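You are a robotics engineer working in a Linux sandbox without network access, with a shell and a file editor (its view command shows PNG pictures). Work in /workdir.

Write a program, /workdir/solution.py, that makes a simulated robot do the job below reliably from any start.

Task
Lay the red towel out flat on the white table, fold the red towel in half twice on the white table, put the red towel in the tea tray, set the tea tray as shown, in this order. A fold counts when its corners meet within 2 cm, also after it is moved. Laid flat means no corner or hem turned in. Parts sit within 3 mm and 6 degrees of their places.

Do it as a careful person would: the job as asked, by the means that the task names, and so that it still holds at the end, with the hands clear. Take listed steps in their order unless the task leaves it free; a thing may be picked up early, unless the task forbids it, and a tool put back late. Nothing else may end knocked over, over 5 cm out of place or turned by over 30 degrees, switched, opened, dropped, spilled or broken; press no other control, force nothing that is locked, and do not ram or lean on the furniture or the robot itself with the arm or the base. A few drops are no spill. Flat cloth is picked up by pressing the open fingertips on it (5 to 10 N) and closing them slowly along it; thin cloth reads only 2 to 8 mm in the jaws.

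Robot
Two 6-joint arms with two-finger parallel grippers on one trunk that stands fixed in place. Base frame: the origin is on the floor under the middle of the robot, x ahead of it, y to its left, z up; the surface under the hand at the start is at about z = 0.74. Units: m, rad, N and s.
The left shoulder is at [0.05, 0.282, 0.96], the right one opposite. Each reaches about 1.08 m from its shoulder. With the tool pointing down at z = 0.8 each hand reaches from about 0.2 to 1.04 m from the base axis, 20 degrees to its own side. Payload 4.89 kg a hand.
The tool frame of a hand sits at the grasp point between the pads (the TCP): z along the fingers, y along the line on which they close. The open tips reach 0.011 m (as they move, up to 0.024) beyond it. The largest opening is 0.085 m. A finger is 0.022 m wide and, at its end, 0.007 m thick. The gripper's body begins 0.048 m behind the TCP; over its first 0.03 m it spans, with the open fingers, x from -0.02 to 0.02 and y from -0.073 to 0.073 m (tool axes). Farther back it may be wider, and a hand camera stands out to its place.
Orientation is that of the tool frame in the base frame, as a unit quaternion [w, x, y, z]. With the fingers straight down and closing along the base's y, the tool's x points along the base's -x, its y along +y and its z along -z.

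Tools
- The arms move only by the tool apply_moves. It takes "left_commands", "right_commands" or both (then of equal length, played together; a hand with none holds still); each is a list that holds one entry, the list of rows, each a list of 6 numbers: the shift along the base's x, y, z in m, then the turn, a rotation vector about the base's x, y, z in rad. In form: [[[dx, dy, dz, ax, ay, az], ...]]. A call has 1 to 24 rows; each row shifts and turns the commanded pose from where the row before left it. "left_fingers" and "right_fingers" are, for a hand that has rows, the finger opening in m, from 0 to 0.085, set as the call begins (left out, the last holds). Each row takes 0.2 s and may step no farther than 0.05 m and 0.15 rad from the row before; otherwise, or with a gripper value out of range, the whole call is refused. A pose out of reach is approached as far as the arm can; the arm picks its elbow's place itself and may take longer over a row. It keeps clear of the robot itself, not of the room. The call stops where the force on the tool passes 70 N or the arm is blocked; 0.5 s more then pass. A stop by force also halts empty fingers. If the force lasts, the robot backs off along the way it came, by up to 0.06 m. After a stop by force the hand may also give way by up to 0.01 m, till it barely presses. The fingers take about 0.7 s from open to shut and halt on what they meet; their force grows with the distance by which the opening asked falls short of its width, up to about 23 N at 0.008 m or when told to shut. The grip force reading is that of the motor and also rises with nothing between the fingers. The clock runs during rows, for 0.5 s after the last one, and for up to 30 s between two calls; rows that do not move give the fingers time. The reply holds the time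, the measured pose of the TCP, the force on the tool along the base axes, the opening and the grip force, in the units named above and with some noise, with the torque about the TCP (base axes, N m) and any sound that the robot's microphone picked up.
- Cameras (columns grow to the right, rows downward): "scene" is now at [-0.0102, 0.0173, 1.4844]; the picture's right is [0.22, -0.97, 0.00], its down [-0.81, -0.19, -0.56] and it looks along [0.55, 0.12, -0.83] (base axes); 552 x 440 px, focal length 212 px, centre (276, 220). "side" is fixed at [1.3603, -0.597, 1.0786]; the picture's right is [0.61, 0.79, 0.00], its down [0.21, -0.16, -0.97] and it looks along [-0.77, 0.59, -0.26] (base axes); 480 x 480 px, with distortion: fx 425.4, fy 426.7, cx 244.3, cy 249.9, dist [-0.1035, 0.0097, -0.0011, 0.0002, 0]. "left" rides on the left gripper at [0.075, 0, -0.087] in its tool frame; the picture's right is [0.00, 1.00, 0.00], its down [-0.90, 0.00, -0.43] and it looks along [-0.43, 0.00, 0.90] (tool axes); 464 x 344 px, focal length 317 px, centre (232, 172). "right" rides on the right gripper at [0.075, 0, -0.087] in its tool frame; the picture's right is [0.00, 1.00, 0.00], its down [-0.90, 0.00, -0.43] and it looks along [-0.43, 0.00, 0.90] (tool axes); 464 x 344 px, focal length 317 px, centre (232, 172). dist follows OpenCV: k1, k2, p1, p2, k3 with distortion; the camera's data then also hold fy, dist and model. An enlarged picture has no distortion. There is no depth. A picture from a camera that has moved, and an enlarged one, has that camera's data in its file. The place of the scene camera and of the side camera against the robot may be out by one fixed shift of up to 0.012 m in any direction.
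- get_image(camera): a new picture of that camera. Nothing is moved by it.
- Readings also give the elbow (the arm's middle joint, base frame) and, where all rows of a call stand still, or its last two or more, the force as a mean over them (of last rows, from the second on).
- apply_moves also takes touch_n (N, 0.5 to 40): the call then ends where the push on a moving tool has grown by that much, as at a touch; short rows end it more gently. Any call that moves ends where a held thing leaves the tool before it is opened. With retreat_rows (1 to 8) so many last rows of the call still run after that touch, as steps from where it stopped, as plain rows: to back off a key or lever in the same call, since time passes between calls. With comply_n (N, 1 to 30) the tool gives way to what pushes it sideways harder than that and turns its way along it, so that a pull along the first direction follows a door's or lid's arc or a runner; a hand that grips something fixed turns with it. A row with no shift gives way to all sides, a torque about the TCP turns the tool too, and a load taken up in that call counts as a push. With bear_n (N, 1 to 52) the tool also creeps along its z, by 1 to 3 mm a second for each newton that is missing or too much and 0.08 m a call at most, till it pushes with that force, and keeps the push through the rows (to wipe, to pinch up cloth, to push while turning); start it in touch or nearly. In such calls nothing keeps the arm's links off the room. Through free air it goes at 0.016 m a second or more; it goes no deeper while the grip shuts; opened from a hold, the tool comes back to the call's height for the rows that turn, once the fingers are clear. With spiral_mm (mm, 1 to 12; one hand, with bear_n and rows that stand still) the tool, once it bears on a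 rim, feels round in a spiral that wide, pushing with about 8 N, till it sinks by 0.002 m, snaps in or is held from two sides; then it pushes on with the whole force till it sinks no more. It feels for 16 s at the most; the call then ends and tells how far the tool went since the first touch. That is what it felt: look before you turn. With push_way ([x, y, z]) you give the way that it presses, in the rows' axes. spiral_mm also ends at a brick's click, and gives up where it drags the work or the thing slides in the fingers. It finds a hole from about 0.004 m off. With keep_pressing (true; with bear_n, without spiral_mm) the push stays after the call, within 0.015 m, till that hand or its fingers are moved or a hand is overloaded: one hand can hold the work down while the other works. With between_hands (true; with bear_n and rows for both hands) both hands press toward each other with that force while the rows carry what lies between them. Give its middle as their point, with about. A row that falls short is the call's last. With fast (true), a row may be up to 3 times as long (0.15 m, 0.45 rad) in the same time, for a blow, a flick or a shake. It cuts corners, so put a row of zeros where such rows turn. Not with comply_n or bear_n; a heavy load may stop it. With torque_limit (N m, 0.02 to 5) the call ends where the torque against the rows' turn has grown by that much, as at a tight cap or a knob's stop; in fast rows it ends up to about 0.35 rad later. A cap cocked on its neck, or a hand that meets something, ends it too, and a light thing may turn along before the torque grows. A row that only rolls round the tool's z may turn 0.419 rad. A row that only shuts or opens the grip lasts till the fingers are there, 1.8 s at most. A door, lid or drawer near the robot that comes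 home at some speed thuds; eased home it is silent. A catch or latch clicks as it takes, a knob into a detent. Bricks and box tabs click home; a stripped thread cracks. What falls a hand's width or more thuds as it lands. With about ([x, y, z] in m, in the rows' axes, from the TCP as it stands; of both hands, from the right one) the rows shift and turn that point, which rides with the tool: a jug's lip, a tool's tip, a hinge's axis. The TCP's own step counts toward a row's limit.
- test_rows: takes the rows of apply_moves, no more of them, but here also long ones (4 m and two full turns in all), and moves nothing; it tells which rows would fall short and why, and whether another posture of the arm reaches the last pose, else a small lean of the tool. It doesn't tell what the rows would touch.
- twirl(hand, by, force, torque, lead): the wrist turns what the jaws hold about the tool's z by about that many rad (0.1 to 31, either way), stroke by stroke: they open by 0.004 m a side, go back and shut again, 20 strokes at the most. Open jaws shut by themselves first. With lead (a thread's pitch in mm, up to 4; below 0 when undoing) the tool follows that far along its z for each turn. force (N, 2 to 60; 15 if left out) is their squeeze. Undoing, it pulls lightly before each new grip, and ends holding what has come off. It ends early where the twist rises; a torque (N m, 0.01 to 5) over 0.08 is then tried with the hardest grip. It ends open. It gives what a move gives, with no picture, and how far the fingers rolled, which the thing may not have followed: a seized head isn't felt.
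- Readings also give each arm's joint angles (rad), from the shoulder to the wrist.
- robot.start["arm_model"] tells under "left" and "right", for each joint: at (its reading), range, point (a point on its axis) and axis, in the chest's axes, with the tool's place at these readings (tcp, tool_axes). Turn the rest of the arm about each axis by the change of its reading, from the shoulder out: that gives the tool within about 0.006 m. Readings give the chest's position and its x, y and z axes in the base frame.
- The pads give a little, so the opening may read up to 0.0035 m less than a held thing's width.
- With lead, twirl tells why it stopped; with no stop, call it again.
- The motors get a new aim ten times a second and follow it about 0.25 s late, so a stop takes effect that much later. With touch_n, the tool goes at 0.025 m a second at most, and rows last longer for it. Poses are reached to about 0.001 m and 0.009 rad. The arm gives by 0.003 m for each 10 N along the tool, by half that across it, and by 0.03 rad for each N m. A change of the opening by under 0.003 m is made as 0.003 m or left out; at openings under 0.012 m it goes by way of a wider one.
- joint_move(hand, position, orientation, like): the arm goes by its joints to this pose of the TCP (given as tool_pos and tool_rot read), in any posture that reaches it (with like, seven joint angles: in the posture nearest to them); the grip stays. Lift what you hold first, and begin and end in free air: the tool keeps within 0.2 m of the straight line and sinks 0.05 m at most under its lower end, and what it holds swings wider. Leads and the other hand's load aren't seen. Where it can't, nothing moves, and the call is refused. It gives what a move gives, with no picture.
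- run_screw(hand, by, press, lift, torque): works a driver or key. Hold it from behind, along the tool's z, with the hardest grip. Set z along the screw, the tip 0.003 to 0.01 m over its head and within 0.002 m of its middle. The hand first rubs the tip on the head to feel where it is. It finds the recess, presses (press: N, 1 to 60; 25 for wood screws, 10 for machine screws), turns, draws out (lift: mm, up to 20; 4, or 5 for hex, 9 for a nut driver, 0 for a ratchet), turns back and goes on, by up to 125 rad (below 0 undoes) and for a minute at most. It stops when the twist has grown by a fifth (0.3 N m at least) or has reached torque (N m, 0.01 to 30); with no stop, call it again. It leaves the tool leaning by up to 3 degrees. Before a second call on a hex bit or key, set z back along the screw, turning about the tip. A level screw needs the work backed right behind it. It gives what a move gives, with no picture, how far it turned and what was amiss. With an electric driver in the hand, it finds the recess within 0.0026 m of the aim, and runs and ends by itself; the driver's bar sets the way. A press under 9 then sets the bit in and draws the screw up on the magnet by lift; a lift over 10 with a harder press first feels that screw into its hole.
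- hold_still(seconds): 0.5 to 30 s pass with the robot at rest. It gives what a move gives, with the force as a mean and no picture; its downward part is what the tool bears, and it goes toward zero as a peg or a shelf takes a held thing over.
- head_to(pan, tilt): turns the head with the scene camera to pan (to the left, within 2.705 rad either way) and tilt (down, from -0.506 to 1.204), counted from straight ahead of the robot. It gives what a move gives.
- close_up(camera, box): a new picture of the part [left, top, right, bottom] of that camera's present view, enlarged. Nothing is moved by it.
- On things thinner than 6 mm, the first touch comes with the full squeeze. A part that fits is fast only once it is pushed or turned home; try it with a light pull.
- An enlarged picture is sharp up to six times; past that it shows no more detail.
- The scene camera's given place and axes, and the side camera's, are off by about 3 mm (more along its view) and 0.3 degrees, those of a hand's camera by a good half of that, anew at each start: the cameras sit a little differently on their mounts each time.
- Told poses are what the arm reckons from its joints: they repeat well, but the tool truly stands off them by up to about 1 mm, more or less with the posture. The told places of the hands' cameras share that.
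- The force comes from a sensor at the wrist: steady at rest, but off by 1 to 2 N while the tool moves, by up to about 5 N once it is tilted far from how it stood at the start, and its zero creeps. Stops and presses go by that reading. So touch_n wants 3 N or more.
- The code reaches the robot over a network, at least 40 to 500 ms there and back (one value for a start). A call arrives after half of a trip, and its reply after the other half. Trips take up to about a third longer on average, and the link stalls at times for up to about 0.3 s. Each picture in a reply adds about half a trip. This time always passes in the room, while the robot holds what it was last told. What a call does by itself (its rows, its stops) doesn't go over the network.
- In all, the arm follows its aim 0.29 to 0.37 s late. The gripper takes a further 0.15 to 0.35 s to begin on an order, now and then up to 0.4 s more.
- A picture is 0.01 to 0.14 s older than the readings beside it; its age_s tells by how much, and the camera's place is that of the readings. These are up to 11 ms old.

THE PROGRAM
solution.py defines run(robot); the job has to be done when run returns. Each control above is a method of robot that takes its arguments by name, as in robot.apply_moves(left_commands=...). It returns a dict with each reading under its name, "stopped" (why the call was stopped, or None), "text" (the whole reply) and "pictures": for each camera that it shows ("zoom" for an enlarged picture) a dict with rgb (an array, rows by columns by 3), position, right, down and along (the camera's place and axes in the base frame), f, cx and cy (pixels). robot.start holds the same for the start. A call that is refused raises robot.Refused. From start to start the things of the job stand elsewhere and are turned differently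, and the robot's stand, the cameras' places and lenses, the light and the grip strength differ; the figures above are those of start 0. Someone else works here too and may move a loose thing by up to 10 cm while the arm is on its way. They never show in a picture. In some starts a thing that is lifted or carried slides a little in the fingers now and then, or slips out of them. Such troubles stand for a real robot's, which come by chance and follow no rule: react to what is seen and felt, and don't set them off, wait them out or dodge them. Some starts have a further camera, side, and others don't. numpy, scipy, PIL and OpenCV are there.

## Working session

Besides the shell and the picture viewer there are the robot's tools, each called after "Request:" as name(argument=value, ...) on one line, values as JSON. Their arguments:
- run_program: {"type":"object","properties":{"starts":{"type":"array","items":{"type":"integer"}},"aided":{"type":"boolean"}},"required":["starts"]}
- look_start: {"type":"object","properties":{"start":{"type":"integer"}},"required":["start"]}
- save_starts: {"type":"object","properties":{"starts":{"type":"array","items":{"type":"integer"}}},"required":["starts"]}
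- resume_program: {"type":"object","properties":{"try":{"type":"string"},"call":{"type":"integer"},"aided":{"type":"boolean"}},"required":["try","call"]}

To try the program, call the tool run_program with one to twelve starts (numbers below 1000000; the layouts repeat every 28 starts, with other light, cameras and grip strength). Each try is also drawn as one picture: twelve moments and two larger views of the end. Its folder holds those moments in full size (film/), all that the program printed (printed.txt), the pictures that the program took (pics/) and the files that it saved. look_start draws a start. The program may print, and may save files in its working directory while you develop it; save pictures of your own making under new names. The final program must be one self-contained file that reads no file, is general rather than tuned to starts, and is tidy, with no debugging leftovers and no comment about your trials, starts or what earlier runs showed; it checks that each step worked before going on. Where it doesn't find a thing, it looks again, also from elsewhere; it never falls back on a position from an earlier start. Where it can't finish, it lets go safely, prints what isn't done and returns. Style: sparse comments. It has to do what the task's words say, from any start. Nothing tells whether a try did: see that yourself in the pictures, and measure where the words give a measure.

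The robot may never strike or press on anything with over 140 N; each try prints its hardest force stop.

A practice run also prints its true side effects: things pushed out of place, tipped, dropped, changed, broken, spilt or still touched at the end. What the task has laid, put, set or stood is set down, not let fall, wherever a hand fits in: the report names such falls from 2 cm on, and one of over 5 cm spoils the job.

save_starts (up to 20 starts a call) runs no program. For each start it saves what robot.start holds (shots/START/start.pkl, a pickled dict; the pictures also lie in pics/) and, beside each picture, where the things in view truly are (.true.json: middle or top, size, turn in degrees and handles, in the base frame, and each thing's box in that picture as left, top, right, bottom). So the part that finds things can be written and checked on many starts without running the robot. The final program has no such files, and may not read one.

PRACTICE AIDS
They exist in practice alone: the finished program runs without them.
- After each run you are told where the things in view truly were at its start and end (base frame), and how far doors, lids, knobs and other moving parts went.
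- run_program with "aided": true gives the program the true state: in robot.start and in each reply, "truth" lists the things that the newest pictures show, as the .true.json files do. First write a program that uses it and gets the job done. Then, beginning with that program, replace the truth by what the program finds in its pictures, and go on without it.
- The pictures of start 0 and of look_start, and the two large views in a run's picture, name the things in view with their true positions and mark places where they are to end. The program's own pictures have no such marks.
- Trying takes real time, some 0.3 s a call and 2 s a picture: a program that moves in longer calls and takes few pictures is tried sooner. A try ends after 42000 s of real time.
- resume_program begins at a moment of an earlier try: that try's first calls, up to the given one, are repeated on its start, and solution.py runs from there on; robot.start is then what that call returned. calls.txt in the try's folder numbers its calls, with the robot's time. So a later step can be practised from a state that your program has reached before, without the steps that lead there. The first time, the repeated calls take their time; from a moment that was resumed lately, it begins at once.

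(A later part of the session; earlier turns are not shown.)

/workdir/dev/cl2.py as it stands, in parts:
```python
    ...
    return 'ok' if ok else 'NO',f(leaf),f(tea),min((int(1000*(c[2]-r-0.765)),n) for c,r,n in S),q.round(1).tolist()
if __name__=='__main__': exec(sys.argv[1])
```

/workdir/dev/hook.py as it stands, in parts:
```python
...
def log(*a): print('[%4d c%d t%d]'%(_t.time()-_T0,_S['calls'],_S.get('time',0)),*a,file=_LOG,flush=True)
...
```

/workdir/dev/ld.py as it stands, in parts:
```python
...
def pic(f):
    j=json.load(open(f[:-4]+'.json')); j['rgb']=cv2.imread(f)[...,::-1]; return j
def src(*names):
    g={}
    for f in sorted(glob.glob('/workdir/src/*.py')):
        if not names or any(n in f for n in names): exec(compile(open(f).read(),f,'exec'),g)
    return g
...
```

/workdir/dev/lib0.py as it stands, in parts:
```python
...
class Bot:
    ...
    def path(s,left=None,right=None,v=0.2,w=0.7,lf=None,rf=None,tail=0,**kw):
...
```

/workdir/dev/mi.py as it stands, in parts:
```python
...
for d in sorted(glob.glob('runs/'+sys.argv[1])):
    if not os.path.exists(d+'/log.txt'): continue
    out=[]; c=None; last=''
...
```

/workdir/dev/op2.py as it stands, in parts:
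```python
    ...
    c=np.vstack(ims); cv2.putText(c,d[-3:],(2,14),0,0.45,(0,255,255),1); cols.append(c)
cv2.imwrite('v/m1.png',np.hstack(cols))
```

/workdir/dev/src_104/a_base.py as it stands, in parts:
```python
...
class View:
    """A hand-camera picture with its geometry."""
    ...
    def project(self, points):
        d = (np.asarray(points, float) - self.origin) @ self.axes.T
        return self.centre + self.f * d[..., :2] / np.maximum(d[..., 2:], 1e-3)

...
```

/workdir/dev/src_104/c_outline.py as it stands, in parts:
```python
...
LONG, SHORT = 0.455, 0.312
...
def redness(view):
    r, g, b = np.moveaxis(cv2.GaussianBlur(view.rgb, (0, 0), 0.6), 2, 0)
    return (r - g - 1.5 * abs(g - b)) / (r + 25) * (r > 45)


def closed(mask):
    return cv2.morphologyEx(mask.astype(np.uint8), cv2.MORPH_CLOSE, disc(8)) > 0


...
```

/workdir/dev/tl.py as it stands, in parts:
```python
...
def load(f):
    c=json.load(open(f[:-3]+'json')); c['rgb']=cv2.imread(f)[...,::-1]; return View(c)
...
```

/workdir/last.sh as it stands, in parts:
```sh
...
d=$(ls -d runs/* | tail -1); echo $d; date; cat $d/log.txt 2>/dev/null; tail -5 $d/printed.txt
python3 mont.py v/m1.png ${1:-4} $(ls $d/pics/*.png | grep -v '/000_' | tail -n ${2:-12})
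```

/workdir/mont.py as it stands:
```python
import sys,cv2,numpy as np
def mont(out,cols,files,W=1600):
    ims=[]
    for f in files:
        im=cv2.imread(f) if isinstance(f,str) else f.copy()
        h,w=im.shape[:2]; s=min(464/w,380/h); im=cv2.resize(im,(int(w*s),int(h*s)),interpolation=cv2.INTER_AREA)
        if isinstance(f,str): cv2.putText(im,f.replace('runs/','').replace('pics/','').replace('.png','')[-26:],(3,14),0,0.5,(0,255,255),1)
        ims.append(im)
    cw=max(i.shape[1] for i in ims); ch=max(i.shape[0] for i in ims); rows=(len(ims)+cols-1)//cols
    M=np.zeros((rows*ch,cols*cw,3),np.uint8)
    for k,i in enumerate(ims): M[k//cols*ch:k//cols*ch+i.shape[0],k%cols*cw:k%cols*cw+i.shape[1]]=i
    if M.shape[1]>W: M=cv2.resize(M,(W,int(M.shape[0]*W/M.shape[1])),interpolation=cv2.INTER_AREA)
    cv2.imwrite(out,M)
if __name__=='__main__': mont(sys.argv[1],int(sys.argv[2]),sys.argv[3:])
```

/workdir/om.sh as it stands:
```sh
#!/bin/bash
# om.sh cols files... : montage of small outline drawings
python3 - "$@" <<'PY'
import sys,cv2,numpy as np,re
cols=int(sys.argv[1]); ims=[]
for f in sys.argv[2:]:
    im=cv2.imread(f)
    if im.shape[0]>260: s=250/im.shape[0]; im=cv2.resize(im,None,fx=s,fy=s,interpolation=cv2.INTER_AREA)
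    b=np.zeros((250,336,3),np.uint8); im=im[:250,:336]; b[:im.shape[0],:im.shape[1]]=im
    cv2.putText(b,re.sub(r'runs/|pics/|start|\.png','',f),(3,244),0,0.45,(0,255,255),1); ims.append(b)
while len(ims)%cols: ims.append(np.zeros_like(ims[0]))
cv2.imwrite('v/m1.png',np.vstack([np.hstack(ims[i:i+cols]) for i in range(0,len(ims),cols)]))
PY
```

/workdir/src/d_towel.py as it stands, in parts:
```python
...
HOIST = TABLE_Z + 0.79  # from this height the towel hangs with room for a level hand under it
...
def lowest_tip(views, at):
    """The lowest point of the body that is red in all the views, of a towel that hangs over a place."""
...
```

Request:
run_program(starts=[199,200,201,207,211,212,213,216,217,220,221,224], aided=true)

```text
start 199: the program ran to its end; ended at 192 s after 87 calls; force stops 0; side effects: none; picture: runs/111_start199/film.png
truly, at the start (base frame, m): red towel middle [0.93, -0.049, 0.768], its own corners [[0.955, -0.044, 0.741], [1.036, -0.049, 0.741], [0.87, -0.022, 0.755], [0.772, -0.105, 0.743]], 17% lying open; white table top [0.87, 0.085, 0.74], turned 0.0 degrees; tea tray top [0.395, -0.138, 0.744], turned 0.0 degrees; glass holder middle [0.258, 0.108, 0.755], turned 6.0 degrees; gold-rimmed tea glass middle [0.267, 0.186, 0.78], turned 19.0 degrees; glass holder middle [0.345, 0.126, 0.755], turned -89.0 degrees; gold-rimmed tea glass middle [0.366, 0.192, 0.78], turned 1.0 degrees; glass holder middle [0.462, 0.113, 0.755], turned -5.0 degrees; gold-rimmed tea glass middle [0.496, 0.181, 0.78], turned -5.0 degrees; sugar shaker middle [0.633, 0.188, 0.772], turned 1.0 degrees; tea tray leaflet middle [0.435, 0.338, 0.873], turned -1.0 degrees; upholstery button middle [0.52, 0.5, 0.806], turned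 90.0 degrees; tea tray middle [0.395, -0.095, 0.752], turned 0.0 degrees; upholstery button middle [0.52, 0.545, 0.806], turned 90.0 degrees; fixings tray middle [0.66, 0.57, 0.82], turned 90.0 degrees; hex nut middle [0.641, 0.582, 0.809], turned 91.0 degrees
truly, at the end (base frame, m): red towel middle [0.834, -0.031, 0.741], its own corners [[0.992, 0.195, 0.741], [0.676, 0.194, 0.742], [0.679, -0.263, 0.741], [0.994, -0.257, 0.741]], 98% lying open; white table top [0.87, 0.085, 0.74], turned 0.0 degrees; tea tray top [0.395, -0.138, 0.744], turned 0.0 degrees; glass holder middle [0.258, 0.108, 0.755], turned 6.0 degrees; gold-rimmed tea glass middle [0.267, 0.186, 0.78], turned 19.0 degrees; glass holder middle [0.345, 0.126, 0.755], turned -89.0 degrees; gold-rimmed tea glass middle [0.366, 0.192, 0.78], turned 1.0 degrees; glass holder middle [0.462, 0.113, 0.755], turned -5.0 degrees; gold-rimmed tea glass middle [0.496, 0.181, 0.78], turned -5.0 degrees; sugar shaker middle [0.633, 0.188, 0.772], turned 1.0 degrees
truly, parts that move: button press lever turns from 0 (shut) to 80 (open) degrees: -0 at the start, -0 to -0 on the way, -0 at the end; button press ram slides from 0 (shut) to 42 (open) mm: 0 at the start, 0 to 0 on the way, 0 at the end

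start 200: the program ran to its end; ended at 236 s after 99 calls; force stops 0; side effects: none; picture: runs/111_start200/film.png
truly, at the start (base frame, m): red towel middle [0.93, -0.049, 0.768], its own corners [[0.955, -0.044, 0.741], [1.036, -0.049, 0.741], [0.87, -0.022, 0.755], [0.772, -0.105, 0.743]], 17% lying open; white table top [0.87, 0.085, 0.74], turned 0.0 degrees; tea tray top [0.395, -0.138, 0.744], turned 0.0 degrees; glass holder middle [0.259, 0.127, 0.755], turned 7.0 degrees; gold-rimmed tea glass middle [0.287, 0.202, 0.78], turned -10.0 degrees; glass holder middle [0.34, 0.102, 0.755], turned -13.0 degrees; gold-rimmed tea glass middle [0.358, 0.189, 0.78], turned 3.0 degrees; glass holder middle [0.424, 0.106, 0.755], turned -176.0 degrees; gold-rimmed tea glass middle [0.435, 0.178, 0.78], turned -6.0 degrees; sugar shaker middle [0.518, 0.16, 0.772], turned -59.0 degrees; tea tray leaflet middle [0.44, 0.344, 0.873], turned 0.0 degrees; upholstery button middle [0.52, 0.5, 0.806], turned 90.0 degrees; fixings tray middle [0.66, 0.57, 0.82], turned 90.0 degrees; button press lever middle [0.375, 0.582, 1.125], turned to -0.0 degrees (shut 0.0, open 80.0); upholstery button middle [0.52, 0.59, 0.806], turned 90.0 degrees; button press ram middle [0.36, 0.55, 0.896], slid to 0.0 (shut 0.0, open 0.042)
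truly, at the end (base frame, m): red towel middle [0.836, -0.034, 0.741], its own corners [[0.991, 0.191, 0.741], [0.681, 0.196, 0.741], [0.678, -0.263, 0.741], [0.992, -0.259, 0.741]], 100% lying open; white table top [0.87, 0.085, 0.74], turned 0.0 degrees; tea tray top [0.395, -0.138, 0.744], turned 0.0 degrees; glass holder middle [0.259, 0.127, 0.755], turned 7.0 degrees; gold-rimmed tea glass middle [0.287, 0.202, 0.78], turned -10.0 degrees; glass holder middle [0.34, 0.102, 0.755], turned -13.0 degrees; gold-rimmed tea glass middle [0.358, 0.189, 0.78], turned 3.0 degrees; glass holder middle [0.424, 0.106, 0.755], turned -176.0 degrees; gold-rimmed tea glass middle [0.435, 0.178, 0.78], turned -6.0 degrees; sugar shaker middle [0.518, 0.16, 0.772], turned -59.0 degrees
truly, parts that move: button press lever turns from 0 (shut) to 80 (open) degrees: -0 at the start, -0 to -0 on the way, -0 at the end; button press ram slides from 0 (shut) to 42 (open) mm: 0 at the start, 0 to 0 on the way, 0 at the end

start 201: the program ran to its end; ended at 267 s after 117 calls; force stops 0; side effects: none; picture: runs/111_start201/film.png
truly, at the start (base frame, m): red towel middle [0.93, -0.049, 0.768], its own corners [[0.955, -0.044, 0.741], [1.036, -0.049, 0.741], [0.87, -0.022, 0.755], [0.772, -0.105, 0.743]], 17% lying open; white table top [0.87, 0.085, 0.74], turned 0.0 degrees; tea tray top [0.395, -0.138, 0.744], turned 0.0 degrees; glass holder middle [0.269, 0.093, 0.755], turned 5.0 degrees; gold-rimmed tea glass middle [0.27, 0.175, 0.78], turned 3.0 degrees; glass holder middle [0.34, 0.094, 0.755], turned -6.0 degrees; gold-rimmed tea glass middle [0.337, 0.177, 0.78], turned 0.0 degrees; glass holder middle [0.439, 0.102, 0.755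], turned 10.0 degrees; gold-rimmed tea glass middle [0.432, 0.18, 0.78], turned -2.0 degrees; sugar shaker middle [0.519, 0.156, 0.772], turned -8.0 degrees; tea tray leaflet middle [0.432, 0.341, 0.873], turned -1.0 degrees; upholstery button middle [0.52, 0.5, 0.806], turned 90.0 degrees; tea tray middle [0.395, -0.095, 0.752], turned 0.0 degrees; upholstery button middle [0.52, 0.545, 0.806], turned 90.0 degrees; button press ram middle [0.36, 0.55, 0.896], slid to 0.0 (shut 0.0, open 0.042); hex nut middle [0.64, 0.544, 0.809], turned 90.0 degrees
truly, at the end (base frame, m): red towel middle [0.835, -0.029, 0.741], its own corners [[0.685, 0.202, 0.745], [0.993, 0.197, 0.744], [0.987, -0.258, 0.742], [0.674, -0.253, 0.741]], 99% lying open; white table top [0.87, 0.085, 0.74], turned 0.0 degrees; tea tray top [0.395, -0.138, 0.744], turned 0.0 degrees; glass holder middle [0.269, 0.093, 0.755], turned 5.0 degrees; gold-rimmed tea glass middle [0.27, 0.175, 0.78], turned 3.0 degrees; glass holder middle [0.34, 0.094, 0.755], turned -6.0 degrees; gold-rimmed tea glass middle [0.337, 0.177, 0.78], turned 0.0 degrees; glass holder middle [0.439, 0.102, 0.755], turned 10.0 degrees; gold-rimmed tea glass middle [0.432, 0.18, 0.78], turned -2.0 degrees; sugar shaker middle [0.519, 0.156, 0.772], turned -8.0 degrees
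truly, parts that move: button press ram slides from 0 (shut) to 42 (open) mm: 0 at the start, 0 to 0 on the way, 0 at the end; button press lever turns from 0 (shut) to 80 (open) degrees: -0 at the start, -0 to -0 on the way, -0 at the end

start 207: the program ran to its end; ended at 197 s after 94 calls; force stops 0; side effects: none; picture: runs/111_start207/film.png
truly, at the start (base frame, m): red towel middle [0.93, -0.049, 0.768], its own corners [[0.955, -0.044, 0.741], [1.036, -0.049, 0.741], [0.87, -0.022, 0.755], [0.772, -0.105, 0.743]], 17% lying open; white table top [0.87, 0.085, 0.74], turned 0.0 degrees; tea tray top [0.395, -0.138, 0.744], turned 0.0 degrees; glass holder middle [0.287, 0.117, 0.755], turned 0.0 degrees; gold-rimmed tea glass middle [0.27, 0.189, 0.78], turned -77.0 degrees; glass holder middle [0.364, 0.109, 0.755], turned 3.0 degrees; gold-rimmed tea glass middle [0.353, 0.197, 0.78], turned -13.0 degrees; glass holder middle [0.5, 0.114, 0.755], turned 93.0 degrees; gold-rimmed tea glass middle [0.553, 0.189, 0.78], turned 125.0 degrees; sugar shaker middle [0.461, 0.191, 0.772], turned -102.0 degrees; tea tray leaflet middle [0.44, 0.344, 0.873], turned 0.0 degrees; tea tray middle [0.395, -0.095, 0.752], turned 0.0 degrees; upholstery button middle [0.52, 0.5, 0.806], turned 90.0 degrees; upholstery button middle [0.52, 0.545, 0.806], turned 90.0 degrees; button press lever middle [0.375, 0.582, 1.125], turned to -0.0 degrees (shut 0.0, open 80.0); fixings tray middle [0.66, 0.57, 0.82], turned 90.0 degrees
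truly, at the end (base frame, m): red towel middle [0.834, -0.031, 0.741], its own corners [[0.992, 0.195, 0.741], [0.677, 0.197, 0.741], [0.678, -0.261, 0.741], [0.994, -0.257, 0.741]], 100% lying open; white table top [0.87, 0.085, 0.74], turned 0.0 degrees; tea tray top [0.395, -0.138, 0.744], turned 0.0 degrees; glass holder middle [0.287, 0.117, 0.755], turned 0.0 degrees; gold-rimmed tea glass middle [0.27, 0.189, 0.78], turned -77.0 degrees; glass holder middle [0.364, 0.109, 0.755], turned 3.0 degrees; gold-rimmed tea glass middle [0.353, 0.197, 0.78], turned -13.0 degrees; glass holder middle [0.5, 0.114, 0.755], turned 93.0 degrees; gold-rimmed tea glass middle [0.553, 0.189, 0.78], turned 125.0 degrees; sugar shaker middle [0.461, 0.191, 0.772], turned -102.0 degrees
truly, parts that move: button press lever turns from 0 (shut) to 80 (open) degrees: -0 at the start, -0 to -0 on the way, -0 at the end; button press ram slides from 0 (shut) to 42 (open) mm: 0 at the start, 0 to 0 on the way, 0 at the end

start 211: the program ran to its end; ended at 209 s after 77 calls; force stops 0; side effects: none; picture: runs/111_start211/film.png
truly, at the start (base frame, m): red towel middle [0.93, -0.049, 0.768], its own corners [[0.955, -0.044, 0.741], [1.036, -0.049, 0.741], [0.87, -0.022, 0.755], [0.772, -0.105, 0.743]], 17% lying open; white table top [0.87, 0.085, 0.74], turned 0.0 degrees; tea tray top [0.395, -0.138, 0.744], turned 0.0 degrees; glass holder middle [0.244, 0.095, 0.755], turned 1.0 degrees; gold-rimmed tea glass middle [0.28, 0.195, 0.78], turned -160.0 degrees; glass holder middle [0.362, 0.095, 0.755], turned -7.0 degrees; gold-rimmed tea glass middle [0.37, 0.183, 0.78], turned -26.0 degrees; glass holder middle [0.439, 0.097, 0.755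], turned -12.0 degrees; gold-rimmed tea glass middle [0.492, 0.19, 0.78], turned 51.0 degrees; sugar shaker middle [0.514, 0.102, 0.772], turned -5.0 degrees; tea tray middle [0.395, -0.095, 0.752], turned 0.0 degrees; tea tray leaflet middle [0.44, 0.344, 0.873], turned 0.0 degrees; hex nut middle [0.64, 0.543, 0.809], turned 90.0 degrees; fixings tray middle [0.66, 0.57, 0.82], turned 90.0 degrees; upholstery button middle [0.52, 0.5, 0.806], turned 90.0 degrees; hex nut middle [0.641, 0.582, 0.809], turned 91.0 degrees
truly, at the end (base frame, m): red towel middle [0.836, -0.03, 0.741], its own corners [[0.992, 0.195, 0.741], [0.68, 0.199, 0.744], [0.681, -0.259, 0.741], [0.994, -0.257, 0.741]], 100% lying open; white table top [0.87, 0.085, 0.74], turned 0.0 degrees; tea tray top [0.395, -0.138, 0.744], turned 0.0 degrees; glass holder middle [0.244, 0.095, 0.755], turned 1.0 degrees; gold-rimmed tea glass middle [0.28, 0.195, 0.78], turned -160.0 degrees; glass holder middle [0.362, 0.095, 0.755], turned -7.0 degrees; gold-rimmed tea glass middle [0.37, 0.183, 0.78], turned -26.0 degrees; glass holder middle [0.439, 0.097, 0.755], turned -12.0 degrees; gold-rimmed tea glass middle [0.492, 0.19, 0.78], turned 51.0 degrees; sugar shaker middle [0.514, 0.102, 0.772], turned -5.0 degrees

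start 212: the program ran to its end; ended at 187 s after 87 calls; force stops 0; side effects: none; picture: runs/111_start212/film.png
truly, at the start (base frame, m): red towel middle [0.93, -0.049, 0.768], its own corners [[0.955, -0.044, 0.741], [1.036, -0.049, 0.741], [0.87, -0.022, 0.755], [0.772, -0.105, 0.743]], 17% lying open; white table top [0.87, 0.085, 0.74], turned 0.0 degrees; tea tray top [0.395, -0.138, 0.744], turned 0.0 degrees; glass holder middle [0.347, 0.111, 0.755], turned -88.0 degrees; gold-rimmed tea glass middle [0.256, 0.119, 0.78], turned 77.0 degrees; glass holder middle [0.444, 0.107, 0.755], turned 107.0 degrees; gold-rimmed tea glass middle [0.365, 0.206, 0.78], turned -4.0 degrees; glass holder middle [0.552, 0.2, 0.755], turned 160.0 degrees; gold-rimmed tea glass middle [0.446, 0.199, 0.78], turned -6.0 degrees; sugar shaker middle [0.528, 0.112, 0.772], turned -17.0 degrees; tea tray leaflet middle [0.44, 0.344, 0.873], turned 0.0 degrees; tea tray middle [0.395, -0.095, 0.752], turned 0.0 degrees; button press ram middle [0.36, 0.55, 0.896], slid to 0.0 (shut 0.0, open 0.042); fixings tray middle [0.66, 0.57, 0.82], turned 90.0 degrees; upholstery button middle [0.52, 0.59, 0.806], turned 90.0 degrees; button press lever middle [0.375, 0.582, 1.125], turned to -0.0 degrees (shut 0.0, open 80.0)
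truly, at the end (base frame, m): red towel middle [0.833, -0.034, 0.741], its own corners [[0.99, 0.189, 0.741], [0.678, 0.195, 0.741], [0.676, -0.262, 0.741], [0.99, -0.261, 0.741]], 99% lying open; white table top [0.87, 0.085, 0.74], turned 0.0 degrees; tea tray top [0.395, -0.138, 0.744], turned 0.0 degrees; glass holder middle [0.347, 0.111, 0.755], turned -88.0 degrees; gold-rimmed tea glass middle [0.256, 0.119, 0.78], turned 77.0 degrees; glass holder middle [0.444, 0.107, 0.755], turned 107.0 degrees; gold-rimmed tea glass middle [0.365, 0.206, 0.78], turned -4.0 degrees; glass holder middle [0.552, 0.2, 0.755], turned 160.0 degrees; gold-rimmed tea glass middle [0.446, 0.199, 0.78], turned -6.0 degrees; sugar shaker middle [0.528, 0.112, 0.772], turned -17.0 degrees
truly, parts that move: button press ram slides from 0 (shut) to 42 (open) mm: 0 at the start, 0 to 0 on the way, 0 at the end; button press lever turns from 0 (shut) to 80 (open) degrees: -0 at the start, -0 to -0 on the way, -0 at the end

start 213: the program ran to its end; ended at 321 s after 130 calls; force stops 0; side effects: none; picture: runs/111_start213/film.png
truly, at the start (base frame, m): red towel middle [0.93, -0.099, 0.768], its own corners [[0.955, -0.094, 0.741], [1.036, -0.099, 0.741], [0.87, -0.072, 0.755], [0.772, -0.155, 0.743]], 17% lying open; white table top [0.87, 0.035, 0.74], turned 0.0 degrees; tea tray top [0.395, -0.188, 0.744], turned 0.0 degrees; glass holder middle [0.256, 0.053, 0.755], turned -4.0 degrees; gold-rimmed tea glass middle [0.28, 0.132, 0.78], turned -14.0 degrees; glass holder middle [0.343, 0.052, 0.755], turned -3.0 degrees; gold-rimmed tea glass middle [0.395, 0.134, 0.78], turned -36.0 degrees; glass holder middle [0.503, 0.129,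 0.755], turned -72.0 degrees; gold-rimmed tea glass middle [0.591, 0.137, 0.78], turned 113.0 degrees; sugar shaker middle [0.468, 0.046, 0.772], turned -7.0 degrees; tea tray leaflet middle [0.436, 0.303, 0.873], turned -1.0 degrees; button press ram middle [0.36, 0.5, 0.896], slid to 0.0 (shut 0.0, open 0.042); tea tray middle [0.395, -0.145, 0.752], turned 0.0 degrees; upholstery button middle [0.52, 0.45, 0.806], turned 90.0 degrees; button press lever middle [0.375, 0.532, 1.125], turned to -0.0 degrees (shut 0.0, open 80.0); upholstery button middle [0.52, 0.495, 0.806], turned 90.0 degrees
truly, at the end (base frame, m): red towel middle [0.894, -0.014, 0.743], its own corners [[1.056, 0.181, 0.741], [0.773, 0.227, 0.741], [0.715, -0.222, 0.741], [0.999, -0.247, 0.741]], 92% lying open; white table top [0.87, 0.035, 0.74], turned 0.0 degrees; tea tray top [0.395, -0.188, 0.744], turned 0.0 degrees; glass holder middle [0.256, 0.053, 0.755], turned -4.0 degrees; gold-rimmed tea glass middle [0.28, 0.132, 0.78], turned -14.0 degrees; glass holder middle [0.343, 0.052, 0.755], turned -3.0 degrees; gold-rimmed tea glass middle [0.395, 0.134, 0.78], turned -36.0 degrees; glass holder middle [0.503, 0.129, 0.755], turned -72.0 degrees; gold-rimmed tea glass middle [0.591, 0.137, 0.78], turned 113.0 degrees; sugar shaker middle [0.468, 0.046, 0.772], turned -7.0 degrees; fixings tray middle [0.66, 0.52, 0.82], turned 90.0 degrees; tea tray leaflet middle [0.436, 0.303, 0.873], turned -1.0 degrees; tea tray middle [0.395, -0.145, 0.752], turned 0.0 degrees; upholstery button middle [0.52, 0.45, 0.806], turned 90.0 degrees; upholstery button middle [0.52, 0.495, 0.806], turned 90.0 degrees
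truly, parts that move: button press ram slides from 0 (shut) to 42 (open) mm: 0 at the start, 0 to 0 on the way, 0 at the end; button press lever turns from 0 (shut) to 80 (open) degrees: -0 at the start, -0 to -0 on the way, -0 at the end

start 216: the program ran to its end; ended at 202 s after 87 calls; force stops 0; side effects: none; picture: runs/111_start216/film.png
truly, at the start (base frame, m): red towel middle [0.93, -0.049, 0.768], its own corners [[0.955, -0.044, 0.741], [1.036, -0.049, 0.741], [0.87, -0.022, 0.755], [0.772, -0.105, 0.743]], 17% lying open; white table top [0.87, 0.085, 0.74], turned 0.0 degrees; tea tray top [0.395, -0.138, 0.744], turned 0.0 degrees; glass holder middle [0.277, 0.106, 0.755], turned 5.0 degrees; gold-rimmed tea glass middle [0.259, 0.198, 0.78], turned -126.0 degrees; glass holder middle [0.37, 0.105, 0.755], turned 93.0 degrees; gold-rimmed tea glass middle [0.344, 0.179, 0.78], turned -11.0 degrees; glass holder middle [0.437, 0.116, 0.755], turned -3.0 degrees; gold-rimmed tea glass middle [0.479, 0.203, 0.78], turned 4.0 degrees; sugar shaker middle [0.534, 0.133, 0.772], turned 1.0 degrees; tea tray leaflet middle [0.44, 0.344, 0.873], turned 0.0 degrees; upholstery button middle [0.52, 0.5, 0.806], turned 90.0 degrees; fixings tray middle [0.66, 0.57, 0.82], turned 90.0 degrees; hex nut middle [0.685, 0.58, 0.809], turned 92.0 degrees; hex nut middle [0.641, 0.582, 0.809], turned 91.0 degrees; upholstery button middle [0.52, 0.545, 0.806], turned 90.0 degrees
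truly, at the end (base frame, m): red towel middle [0.836, -0.034, 0.741], its own corners [[0.995, 0.191, 0.741], [0.68, 0.195, 0.741], [0.678, -0.263, 0.741], [0.992, -0.262, 0.747]], 100% lying open; white table top [0.87, 0.085, 0.74], turned 0.0 degrees; tea tray top [0.395, -0.138, 0.744], turned 0.0 degrees; glass holder middle [0.277, 0.106, 0.755], turned 5.0 degrees; gold-rimmed tea glass middle [0.259, 0.198, 0.78], turned -126.0 degrees; glass holder middle [0.37, 0.105, 0.755], turned 93.0 degrees; gold-rimmed tea glass middle [0.344, 0.179, 0.78], turned -11.0 degrees; glass holder middle [0.437, 0.116, 0.755], turned -3.0 degrees; gold-rimmed tea glass middle [0.479, 0.203, 0.78], turned 4.0 degrees; sugar shaker middle [0.534, 0.133, 0.772], turned 1.0 degrees
truly, parts that move: button press lever turns from 0 (shut) to 80 (open) degrees: -0 at the start, -0 to -0 on the way, -0 at the end

start 217: the program ran to its end; ended at 173 s after 77 calls; force stops 0; side effects: none; picture: runs/111_start217/film.png
truly, at the start (base frame, m): red towel middle [0.93, -0.049, 0.768], its own corners [[0.955, -0.044, 0.741], [1.036, -0.049, 0.741], [0.87, -0.022, 0.755], [0.772, -0.105, 0.743]], 17% lying open; white table top [0.87, 0.085, 0.74], turned 0.0 degrees; tea tray top [0.395, -0.138, 0.744], turned 0.0 degrees; glass holder middle [0.256, 0.102, 0.755], turned 150.0 degrees; gold-rimmed tea glass middle [0.294, 0.191, 0.78], turned -2.0 degrees; glass holder middle [0.354, 0.097, 0.755], turned -174.0 degrees; gold-rimmed tea glass middle [0.366, 0.175, 0.78], turned 15.0 degrees; glass holder middle [0.433, 0.098, 0.755], turned 5.0 degrees; gold-rimmed tea glass middle [0.451, 0.185, 0.78], turned 31.0 degrees; sugar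 shaker middle [0.54, 0.175, 0.772], turned 125.0 degrees; tea tray leaflet middle [0.45, 0.332, 0.873], turned 0.0 degrees; upholstery button middle [0.52, 0.5, 0.806], turned 90.0 degrees; button press lever middle [0.375, 0.582, 1.125], turned to -0.0 degrees (shut 0.0, open 80.0); button press ram middle [0.36, 0.55, 0.896], slid to 0.0 (shut 0.0, open 0.042); upholstery button middle [0.52, 0.545, 0.806], turned 90.0 degrees; upholstery button middle [0.52, 0.59, 0.806], turned 90.0 degrees
truly, at the end (base frame, m): red towel middle [0.834, -0.029, 0.741], its own corners [[0.989, 0.199, 0.741], [0.677, 0.2, 0.741], [0.677, -0.258, 0.741], [0.992, -0.256, 0.745]], 100% lying open; white table top [0.87, 0.085, 0.74], turned 0.0 degrees; tea tray top [0.395, -0.138, 0.744], turned 0.0 degrees; glass holder middle [0.256, 0.102, 0.755], turned 150.0 degrees; gold-rimmed tea glass middle [0.294, 0.191, 0.78], turned -2.0 degrees; glass holder middle [0.354, 0.097, 0.755], turned -174.0 degrees; gold-rimmed tea glass middle [0.366, 0.175, 0.78], turned 15.0 degrees; glass holder middle [0.433, 0.098, 0.755], turned 5.0 degrees; gold-rimmed tea glass middle [0.451, 0.185, 0.78], turned 31.0 degrees; sugar shaker middle [0.54, 0.175, 0.772], turned 125.0 degrees
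truly, parts that move: button press lever turns from 0 (shut) to 80 (open) degrees: -0 at the start, -0 to -0 on the way, -0 at the end; button press ram slides from 0 (shut) to 42 (open) mm: 0 at the start, 0 to 0 on the way, 0 at the end

start 220: the program ran to its end; ended at 215 s after 96 calls; force stops 0; side effects: none; picture: runs/111_start220/film.png
truly, at the start (base frame, m): red towel middle [0.93, -0.099, 0.768], its own corners [[0.955, -0.094, 0.741], [1.036, -0.099, 0.741], [0.87, -0.072, 0.755], [0.772, -0.155, 0.743]], 17% lying open; white table top [0.87, 0.035, 0.74], turned 0.0 degrees; tea tray top [0.395, -0.188, 0.744], turned 0.0 degrees; glass holder middle [0.246, 0.048, 0.755], turned 168.0 degrees; gold-rimmed tea glass middle [0.258, 0.149, 0.78], turned -8.0 degrees; glass holder middle [0.326, 0.051, 0.755], turned -159.0 degrees; gold-rimmed tea glass middle [0.361, 0.149, 0.78], turned -14.0 degrees; glass holder middle [0.435, 0.058, 0.755], turned 34.0 degrees; gold-rimmed tea glass middle [0.445, 0.144, 0.78], turned -1.0 degrees; sugar shaker middle [0.528, 0.13, 0.772], turned 70.0 degrees; hex nut middle [0.686, 0.458, 0.809], turned 93.0 degrees; hex nut middle [0.642, 0.46, 0.809], turned 89.0 degrees; hex nut middle [0.686, 0.495, 0.809], turned 92.0 degrees; hex nut middle [0.64, 0.493, 0.809], turned 90.0 degrees; fixings tray middle [0.66, 0.52, 0.82], turned 90.0 degrees; hex nut middle [0.685, 0.53, 0.809], turned 92.0 degrees
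truly, at the end (base frame, m): red towel middle [0.839, -0.084, 0.741], its own corners [[0.685, 0.145, 0.745], [0.997, 0.144, 0.742], [0.996, -0.311, 0.741], [0.681, -0.311, 0.741]], 100% lying open; white table top [0.87, 0.035, 0.74], turned 0.0 degrees; tea tray top [0.395, -0.188, 0.744], turned 0.0 degrees; glass holder middle [0.246, 0.048, 0.755], turned 168.0 degrees; gold-rimmed tea glass middle [0.258, 0.149, 0.78], turned -8.0 degrees; glass holder middle [0.326, 0.051, 0.755], turned -159.0 degrees; gold-rimmed tea glass middle [0.361, 0.149, 0.78], turned -14.0 degrees; glass holder middle [0.435, 0.058, 0.755], turned 34.0 degrees; gold-rimmed tea glass middle [0.445, 0.144, 0.78], turned -1.0 degrees; sugar shaker middle [0.528, 0.13, 0.772], turned 70.0 degrees
truly, parts that move: button press lever turns from 0 (shut) to 80 (open) degrees: -0 at the start, -0 to -0 on the way, -0 at the end

start 221: the program ran to its end; ended at 290 s after 130 calls; force stops 0; side effects: tt towel is still touched; picture: runs/111_start221/film.png
truly, at the start (base frame, m): red towel middle [0.93, -0.049, 0.768], its own corners [[0.955, -0.044, 0.741], [1.036, -0.049, 0.741], [0.87, -0.022, 0.755], [0.772, -0.105, 0.743]], 17% lying open; white table top [0.87, 0.085, 0.74], turned 0.0 degrees; tea tray top [0.395, -0.138, 0.744], turned 0.0 degrees; glass holder middle [0.276, 0.1, 0.755], turned -98.0 degrees; gold-rimmed tea glass middle [0.275, 0.182, 0.78], turned 151.0 degrees; glass holder middle [0.375, 0.094, 0.755], turned 5.0 degrees; gold-rimmed tea glass middle [0.369, 0.188, 0.78], turned -82.0 degrees; glass holder middle [0.492, 0.096, 0.755], turned -11.0 degrees; gold-rimmed tea glass middle [0.456, 0.189, 0.78],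 turned 13.0 degrees; sugar shaker middle [0.539, 0.18, 0.772], turned -68.0 degrees; tea tray leaflet middle [0.468, 0.341, 0.873], turned 0.0 degrees; tea tray middle [0.395, -0.095, 0.752], turned 0.0 degrees; upholstery button middle [0.52, 0.5, 0.806], turned 90.0 degrees; button press lever middle [0.375, 0.582, 1.125], turned to -0.0 degrees (shut 0.0, open 80.0); button press ram middle [0.36, 0.55, 0.896], slid to 0.0 (shut 0.0, open 0.042); upholstery button middle [0.52, 0.545, 0.806], turned 90.0 degrees
truly, at the end (base frame, m): red towel middle [0.743, -0.041, 0.759], its own corners [[0.805, 0.018, 0.755], [0.845, -0.041, 0.741], [0.685, 0.012, 0.784], [0.862, -0.105, 0.744]], 19% lying open; white table top [0.87, 0.085, 0.74], turned 0.0 degrees; tea tray top [0.395, -0.138, 0.744], turned 0.0 degrees; glass holder middle [0.276, 0.1, 0.755], turned -98.0 degrees; gold-rimmed tea glass middle [0.275, 0.182, 0.78], turned 151.0 degrees; glass holder middle [0.375, 0.094, 0.755], turned 5.0 degrees; gold-rimmed tea glass middle [0.369, 0.188, 0.78], turned -82.0 degrees; glass holder middle [0.492, 0.096, 0.755], turned -11.0 degrees; gold-rimmed tea glass middle [0.456, 0.189, 0.78], turned 13.0 degrees; sugar shaker middle [0.539, 0.18, 0.772], turned -68.0 degrees; tea tray leaflet middle [0.468, 0.341, 0.873], turned 0.0 degrees; button press lever middle [0.375, 0.582, 1.125], turned to -0.0 degrees (shut 0.0, open 80.0); upholstery button middle [0.52, 0.5, 0.806], turned 90.0 degrees; tea tray middle [0.395, -0.095, 0.752], turned 0.0 degrees; hex nut middle [0.64, 0.543, 0.809], turned 90.0 degrees; upholstery button middle [0.52, 0.545, 0.806], turned 90.0 degrees
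truly, parts that move: button press lever turns from 0 (shut) to 80 (open) degrees: -0 at the start, -0 to -0 on the way, -0 at the end; button press ram slides from 0 (shut) to 42 (open) mm: 0 at the start, 0 to 0 on the way, 0 at the end
Trying again: the hanging tip could not be taken
Trying again: the hanging tip could not be taken
Trying again: the hanging towel is not in sight

start 224: the program ran to its end; ended at 198 s after 77 calls; force stops 0; side effects: none; picture: runs/111_start224/film.png
truly, at the start (base frame, m): red towel middle [0.93, -0.049, 0.768], its own corners [[0.955, -0.044, 0.741], [1.036, -0.049, 0.741], [0.87, -0.022, 0.755], [0.772, -0.105, 0.743]], 17% lying open; white table top [0.87, 0.085, 0.74], turned 0.0 degrees; tea tray top [0.395, -0.138, 0.744], turned 0.0 degrees; glass holder middle [0.287, 0.107, 0.755], turned 26.0 degrees; gold-rimmed tea glass middle [0.281, 0.184, 0.78], turned -85.0 degrees; glass holder middle [0.367, 0.111, 0.755], turned -7.0 degrees; gold-rimmed tea glass middle [0.378, 0.196, 0.78], turned -30.0 degrees; glass holder middle [0.515, 0.098, 0.755], turned 3.0 degrees; gold-rimmed tea glass middle [0.469, 0.184, 0.78], turned 67.0 degrees; sugar shaker middle [0.591, 0.19, 0.772], turned -4.0 degrees; tea tray leaflet middle [0.44, 0.344, 0.873], turned 0.0 degrees; fixings tray middle [0.66, 0.57, 0.82], turned 90.0 degrees; hex nut middle [0.641, 0.582, 0.809], turned 91.0 degrees; upholstery button middle [0.52, 0.545, 0.806], turned 90.0 degrees; upholstery button middle [0.52, 0.59, 0.806], turned 90.0 degrees; upholstery button middle [0.52, 0.635, 0.806], turned 90.0 degrees
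truly, at the end (base frame, m): red towel middle [0.835, -0.032, 0.741], its own corners [[0.992, 0.192, 0.741], [0.678, 0.198, 0.741], [0.678, -0.26, 0.741], [0.994, -0.261, 0.741]], 100% lying open; white table top [0.87, 0.085, 0.74], turned 0.0 degrees; tea tray top [0.395, -0.138, 0.744], turned 0.0 degrees; glass holder middle [0.287, 0.107, 0.755], turned 26.0 degrees; gold-rimmed tea glass middle [0.281, 0.184, 0.78], turned -85.0 degrees; glass holder middle [0.367, 0.111, 0.755], turned -7.0 degrees; gold-rimmed tea glass middle [0.378, 0.196, 0.78], turned -30.0 degrees; glass holder middle [0.515, 0.098, 0.755], turned 3.0 degrees; gold-rimmed tea glass middle [0.469, 0.184, 0.78], turned 67.0 degrees; sugar shaker middle [0.591, 0.19, 0.772], turned -4.0 degrees
truly, parts that move: button press lever turns from 0 (shut) to 80 (open) degrees: -0 at the start, -0 to -0 on the way, -0 at the end
```

```bash
cd /workdir; python3 dev/mi.py '111*'
```

```text
199 OPEN b445~57:15/24 d525~1:15/15 s511 F s423 =98 (c8/1 b) B0 =99 (c8/1 d a b) N s414 =107 (c d a b) c87 t191
200 OPEN b479~9:14/22 d453~7:14/14 b524~12:22/14 s511 F s417 =87 (c8/1 b8/1) B0 =88 (c d7/10 a b) N s417 =103 (c d a b) c99 t234
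201 OPEN b443~55:15/22 d524~2:15/15 s511 F s428 =99 (c b) N s415 =101 (c d a b) O s406 =92 (d a) N s413 =100 (d c b a) c117 t266
207 OPEN b463~40:15/25 d525~5:15/15 s511 F s424 =97 (c10/1 b) B0 =98 (c11/1 d8/1 a b) N s412 =108 (c d a b) c94 t196
211 OPEN b447~51:15/28 d525~5:15/15 s511 F s430 =97 (c b) N s415 =105 (c d a b) c77 t207
212 OPEN b448~57:17/23 d518~6:17/17 s511 F s423 =93 (c b9/2) B3 =95 (c d a b) N s411 =107 (c d a b) c87 t186
213 OPEN b450~39:9/20 d528~8:9/15 s510 b532~12:15/15 d538~5:15/15 s510 b525~20:20/15 d373~6:20/15 b560~24:11/15 s511 F DROP s443 =96 (c b) N c130 t320
216 OPEN b468~12:20/16 d526~6:20/16 s511 F s431 =101 (c b8/1) B3 =101 (c d a b) N s413 =106 (c d a b) c87 t201
217 OPEN b451~33:19/23 d520~5:15/15 s512 F s420 =94 (c b) N s416 =107 (c d a b) c77 t172
220 OPEN b449~19:20/29 d515~19:20/16 s511 F s401 =83 (c28/1 b) O s410 =94 (d a) N s410 =101 (d c b a) c96 t214
221 OPEN b467~23:17/17 d435~6:17/19 b551~38 b554~48 b559~62 letgo =20 OPEN b449~18 b449~23 b449~23 letgo =20 OPEN letgo =20 OPEN c130 t290
224 OPEN b447~22:16/29 d521~8:16/20 s512 F s428 =94 (c b) N s416 =105 (c d a b) c77 t196
```

```bash
cd /workdir && cp -r src dev/src_111 && cat > dev/tip.py <<'E'
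import sys; sys.path.insert(0,'dev')
from ld import *
import re,os
g=src(); globals().update(g)
def cases(pat):
    for p in pat.split(','):
      for d in sorted(glob.glob('runs/'+p)):
        fs=[f for f in sorted(glob.glob(d+'/pics/*.png')) if 'side' not in f and abs(json.load(open(f[:-4]+'.json'))['along'][2])<0.5]
        tips=[l for l in open(d+'/log.txt') if 'TIP' in l or 'take_lowest the hanging towel is not' in l]
        edge=-0.331 if int(d.split('start')[1])%28 in(2,6,9,12,17,24) else -0.281
        for k,l in enumerate(tips):
            m=re.search(r'TIP (\w) off (\[.*?\]) err (\[.*?\]) z (\[.*?\])',l)
            if not m: continue
            f3=fs[3*k:3*k+3]
            at=np.array([0.8,edge+LONG/2+0.022-0.02+0.06*(1 if 'right' in f3[0] else -1)])
            z=eval(m[4]); true=np.subtract(eval(m[2]),eval(m[3]))/1000+[*at,HOIST]
            yield '%s.%d'%(d[5:].replace('start',''),k),[View(pic(f)) for f in f3],at,(true if 'abcd'[np.argmin(z)]==m[1] else None),z
def show(items,cols=6):
    ims=[]
    for name,views,masks,r,true in items:
        for v,mk in zip(views,masks):
            im=np.clip(v.rgb[...,::-1],0,255).astype(np.uint8).copy()
            cv2.drawContours(im,cv2.findContours((mk>0.5).astype(np.uint8),cv2.RETR_LIST,1)[0],-1,(0,255,0),1)
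            cv2.circle(im,tuple(v.project(r).astype(int).tolist()),5,(255,255,0),2)
            if true is not None: cv2.circle(im,tuple(v.project(true).astype(int).tolist()),3,(0,255,255),-1)
            im=cv2.resize(im[:260,100:364][::-1,::-1],(200,197),interpolation=cv2.INTER_AREA); cv2.putText(im,name,(2,12),0,0.4,(0,255,255),1); ims.append(im)
    while len(ims)%cols: ims.append(ims[0]*0)
    cv2.imwrite('v/m1.png',np.vstack([np.hstack(ims[i:i+cols]) for i in range(0,len(ims),cols)]))
if __name__=='__main__':
    items=[]
    for name,views,at,true,z in cases(sys.argv[1]):
        if not any(name.endswith(s) for s in sys.argv[2:]): continue
        items.append((name,views,[closed(redness(v)>0.16) for v in views],lowest_tip(views,at),true))
    show(items)
E
python3 dev/tip.py '111*' 199.0 201.0 212.0 207.0 221.1 221.2 221.5 213.5 213.6 200.1; grep -E "left_view|best_hem" runs/111_start213/log.txt | cut -c1-180; grep -E "ST" runs/111_start201/log.txt
```

```text
[ 497 c38 t91] < left_view O(0.419)  TRUE [[0.761, -0.191, 0.8], [0.748, 0.101, 0.743], [0.933, -0.228, 0.741], [0.73, -0.421, 0.768]] sides [297, 377, 281, 234] top 0.805 open 0.4
[ 826 c65 t157] < left_view O(0.464)  TRUE [[0.791, -0.145, 0.757], [0.989, 0.081, 0.741], [0.737, -0.248, 0.741], [0.969, -0.413, 0.767]] sides [300, 414, 285, 321] top 0.793 open
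[1222 c104 t259] < left_view O(0.525)  TRUE [[0.944, -0.031, 0.741], [0.718, 0.097, 0.741], [0.966, -0.256, 0.741], [0.731, -0.401, 0.775]] sides [259, 431, 278, 428] top 0.781 ope
[1222 c104 t259] < best_hem {l:C(0.943,-0.029 in-2.81 a92 s-1), r:C(0.730,-0.424 in1.57 a0 s1)}  
[1420 c128 t316] < best_hem {l:C(0.774,0.226 in-0.91 a99 s1), r:C(0.715,-0.221 in0.72 a92 s-1)}  
[ 619 c55 t124] ST [298, 438, 304, 456] [3, 4, 2, 6] in [0, 0, 0, 0] z [1, 1, 1, 1] d [305, 439, 308, 457] G
[ 822 c77 t175] ST [293, 453, 315, 449] [6, 1, 1, 4] in [1, 0, 0, 0] z [1, 1, 1, 1] d [288, 457, 313, 451] G
[ 982 c95 t218] ST [274, 449, 278, 454] [2, 1, 2, 1] in [1, 3, 0, 0] z [3, 7, 7, 1] d [250, 450, 249, 456] G
[1139 c117 t266] ST [310, 456, 312, 449] [1, 2, 2, 3] in [0, 0, 0, 0] z [1, 2, 4, 5] d [313, 455, 308, 455] FLAT
```

View /workdir/v/m1.png

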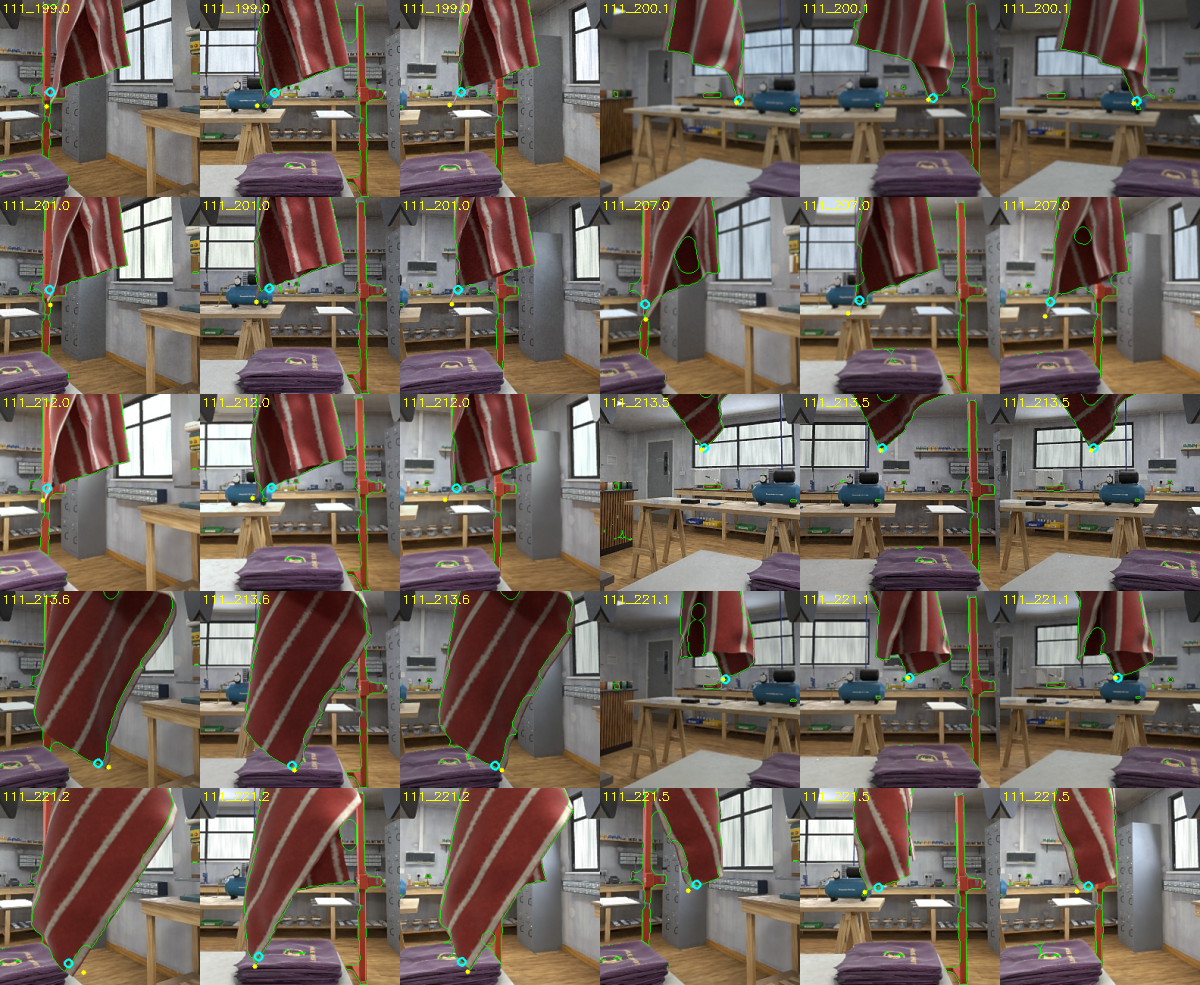

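```bash
cd /workdir && grep -h TIP runs/111_start{200,213,221}/log.txt | cut -c1-120; ls runs/111_start213/film; grep -E "^(2[0-9]|30) " runs/111_start221/calls.txt
```

```text
[ 213 c18 t39] TIP b off [-69, 16, -479] err [-1, 7, 6] z [-426, -485, -208, -42]
[ 357 c30 t66] TIP d off [26, -52, -453] err [-6, -3, 4] z [-162, 3, -368, -457]
[ 491 c42 t93] TIP b off [-78, 63, -524] err [0, 8, 9] z [-432, -533, -253, 10]
[ 221 c18 t39] TIP b off [79, 61, -450] err [38, -10, 3] z [-410, -453, -179, -65]
[ 361 c30 t67] TIP d off [-23, 9, -528] err [-4, -2, 7] z [-277, 13, -434, -535]
[ 583 c45 t105] TIP b off [-92, 26, -532] err [11, -5, -3] z [-419, -529, -283, 10]
[ 712 c57 t133] TIP d off [20, 14, -538] err [4, 0, 3] z [-314, -2, -425, -541]
[ 892 c72 t171] TIP b off [-81, 32, -525] err [-4, -18, 10] z [-419, -535, -302, 5]
[1012 c84 t199] TIP d off [67, 33, -373] err [4, -2, 5] z [-273, 12, -201, -378]
[1127 c96 t231] TIP b off [-7, 11, -560] err [24, 4, -2] z [-448, -558, -294, -3]
[ 174 c18 t32] TIP b off [-67, -31, -467] err [-8, 18, 12] z [-434, -479, -199, -63]
[ 342 c30 t57] TIP d off [59, -14, -435] err [6, 1, 0] z [-153, 15, -412, -435]
[ 501 c42 t87] TIP b off [-15, 60, -551] err [38, 5, -1] z [-445, -550, -278, -1]
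[ 552 c50 t100] TIP b off [-10, 59, -554] err [48, 1, -5] z [-444, -549, -279, -1]
[ 618 c58 t118] TIP b off [3, 56, -559] err [61, -1, -12] z [-444, -547, -278, 0]
[ 884 c81 t177] TIP b off [-36, 29, -449] err [9, -15, 6] z [-414, -455, -154, 8]
[ 960 c89 t190] TIP b off [-27, 28, -449] err [16, -15, 7] z [-414, -456, -154, 8]
[1049 c97 t207] TIP b off [-25, 27, -449] err [17, -15, 7] z [-414, -456, -154, 8]
00_0s.png
01_20s.png
02_44s.png
03_65s.png
04_86s.png
05_104s.png
06_138s.png
07_163s.png
08_194s.png
09_243s.png
10_288s.png
11_321s.png
20 38.1 s apply_moves
21 42.7 s apply_moves
22 45.2 s apply_moves
23 46.9 s apply_moves
24 48.1 s apply_moves
25 52.6 s apply_moves
26 52.7 s get_image
27 55.3 s apply_moves
28 55.4 s get_image
29 57.4 s apply_moves
30 57.4 s get_image
```

```bash
cd /workdir && ./om.sh 4 runs/111_start213/o_00{4,5,6}* runs/111_start213/film/{03,04,08}* runs/111_start200/film/03* runs/111_start221/film/0{2,3}* runs/111_start201/o_011* runs/111_start220/o_00{4,7}*; ls runs/111_start200/film runs/111_start221/film | tr '\n' ' '; grep -E "stop|DROP|stretch" runs/111_start213/log.txt | cut -c1-170
```

```text
runs/111_start200/film: 00_0s.png 01_20s.png 02_37s.png 03_56s.png 04_70s.png 05_91s.png 06_106s.png 07_133s.png 08_150s.png 09_182s.png 10_205s.png 11_236s.png  runs/111_start221/film: 00_0s.png 01_24s.png 02_43s.png 03_61s.png 04_82s.png 05_105s.png 06_125s.png 07_152s.png 08_184s.png 09_218s.png 10_260s.png 11_290s.png [ 432 c34 t81] < stretch 0.5108 w 0.0011 0.0015 
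[ 774 c61 t146] < stretch 0.5108 w 0.0015 0.0015 
[1186 c100 t249] < stretch 0.5118 w 0.0011 0.0015 
[1267 c110 t272]    stop: stopped in row 2 (left hand): the held thing left the tool; the commanded pose is now the measured one
[1361 c119 t296] < stretch 0.4433 w 0.0024 0.0015 
```

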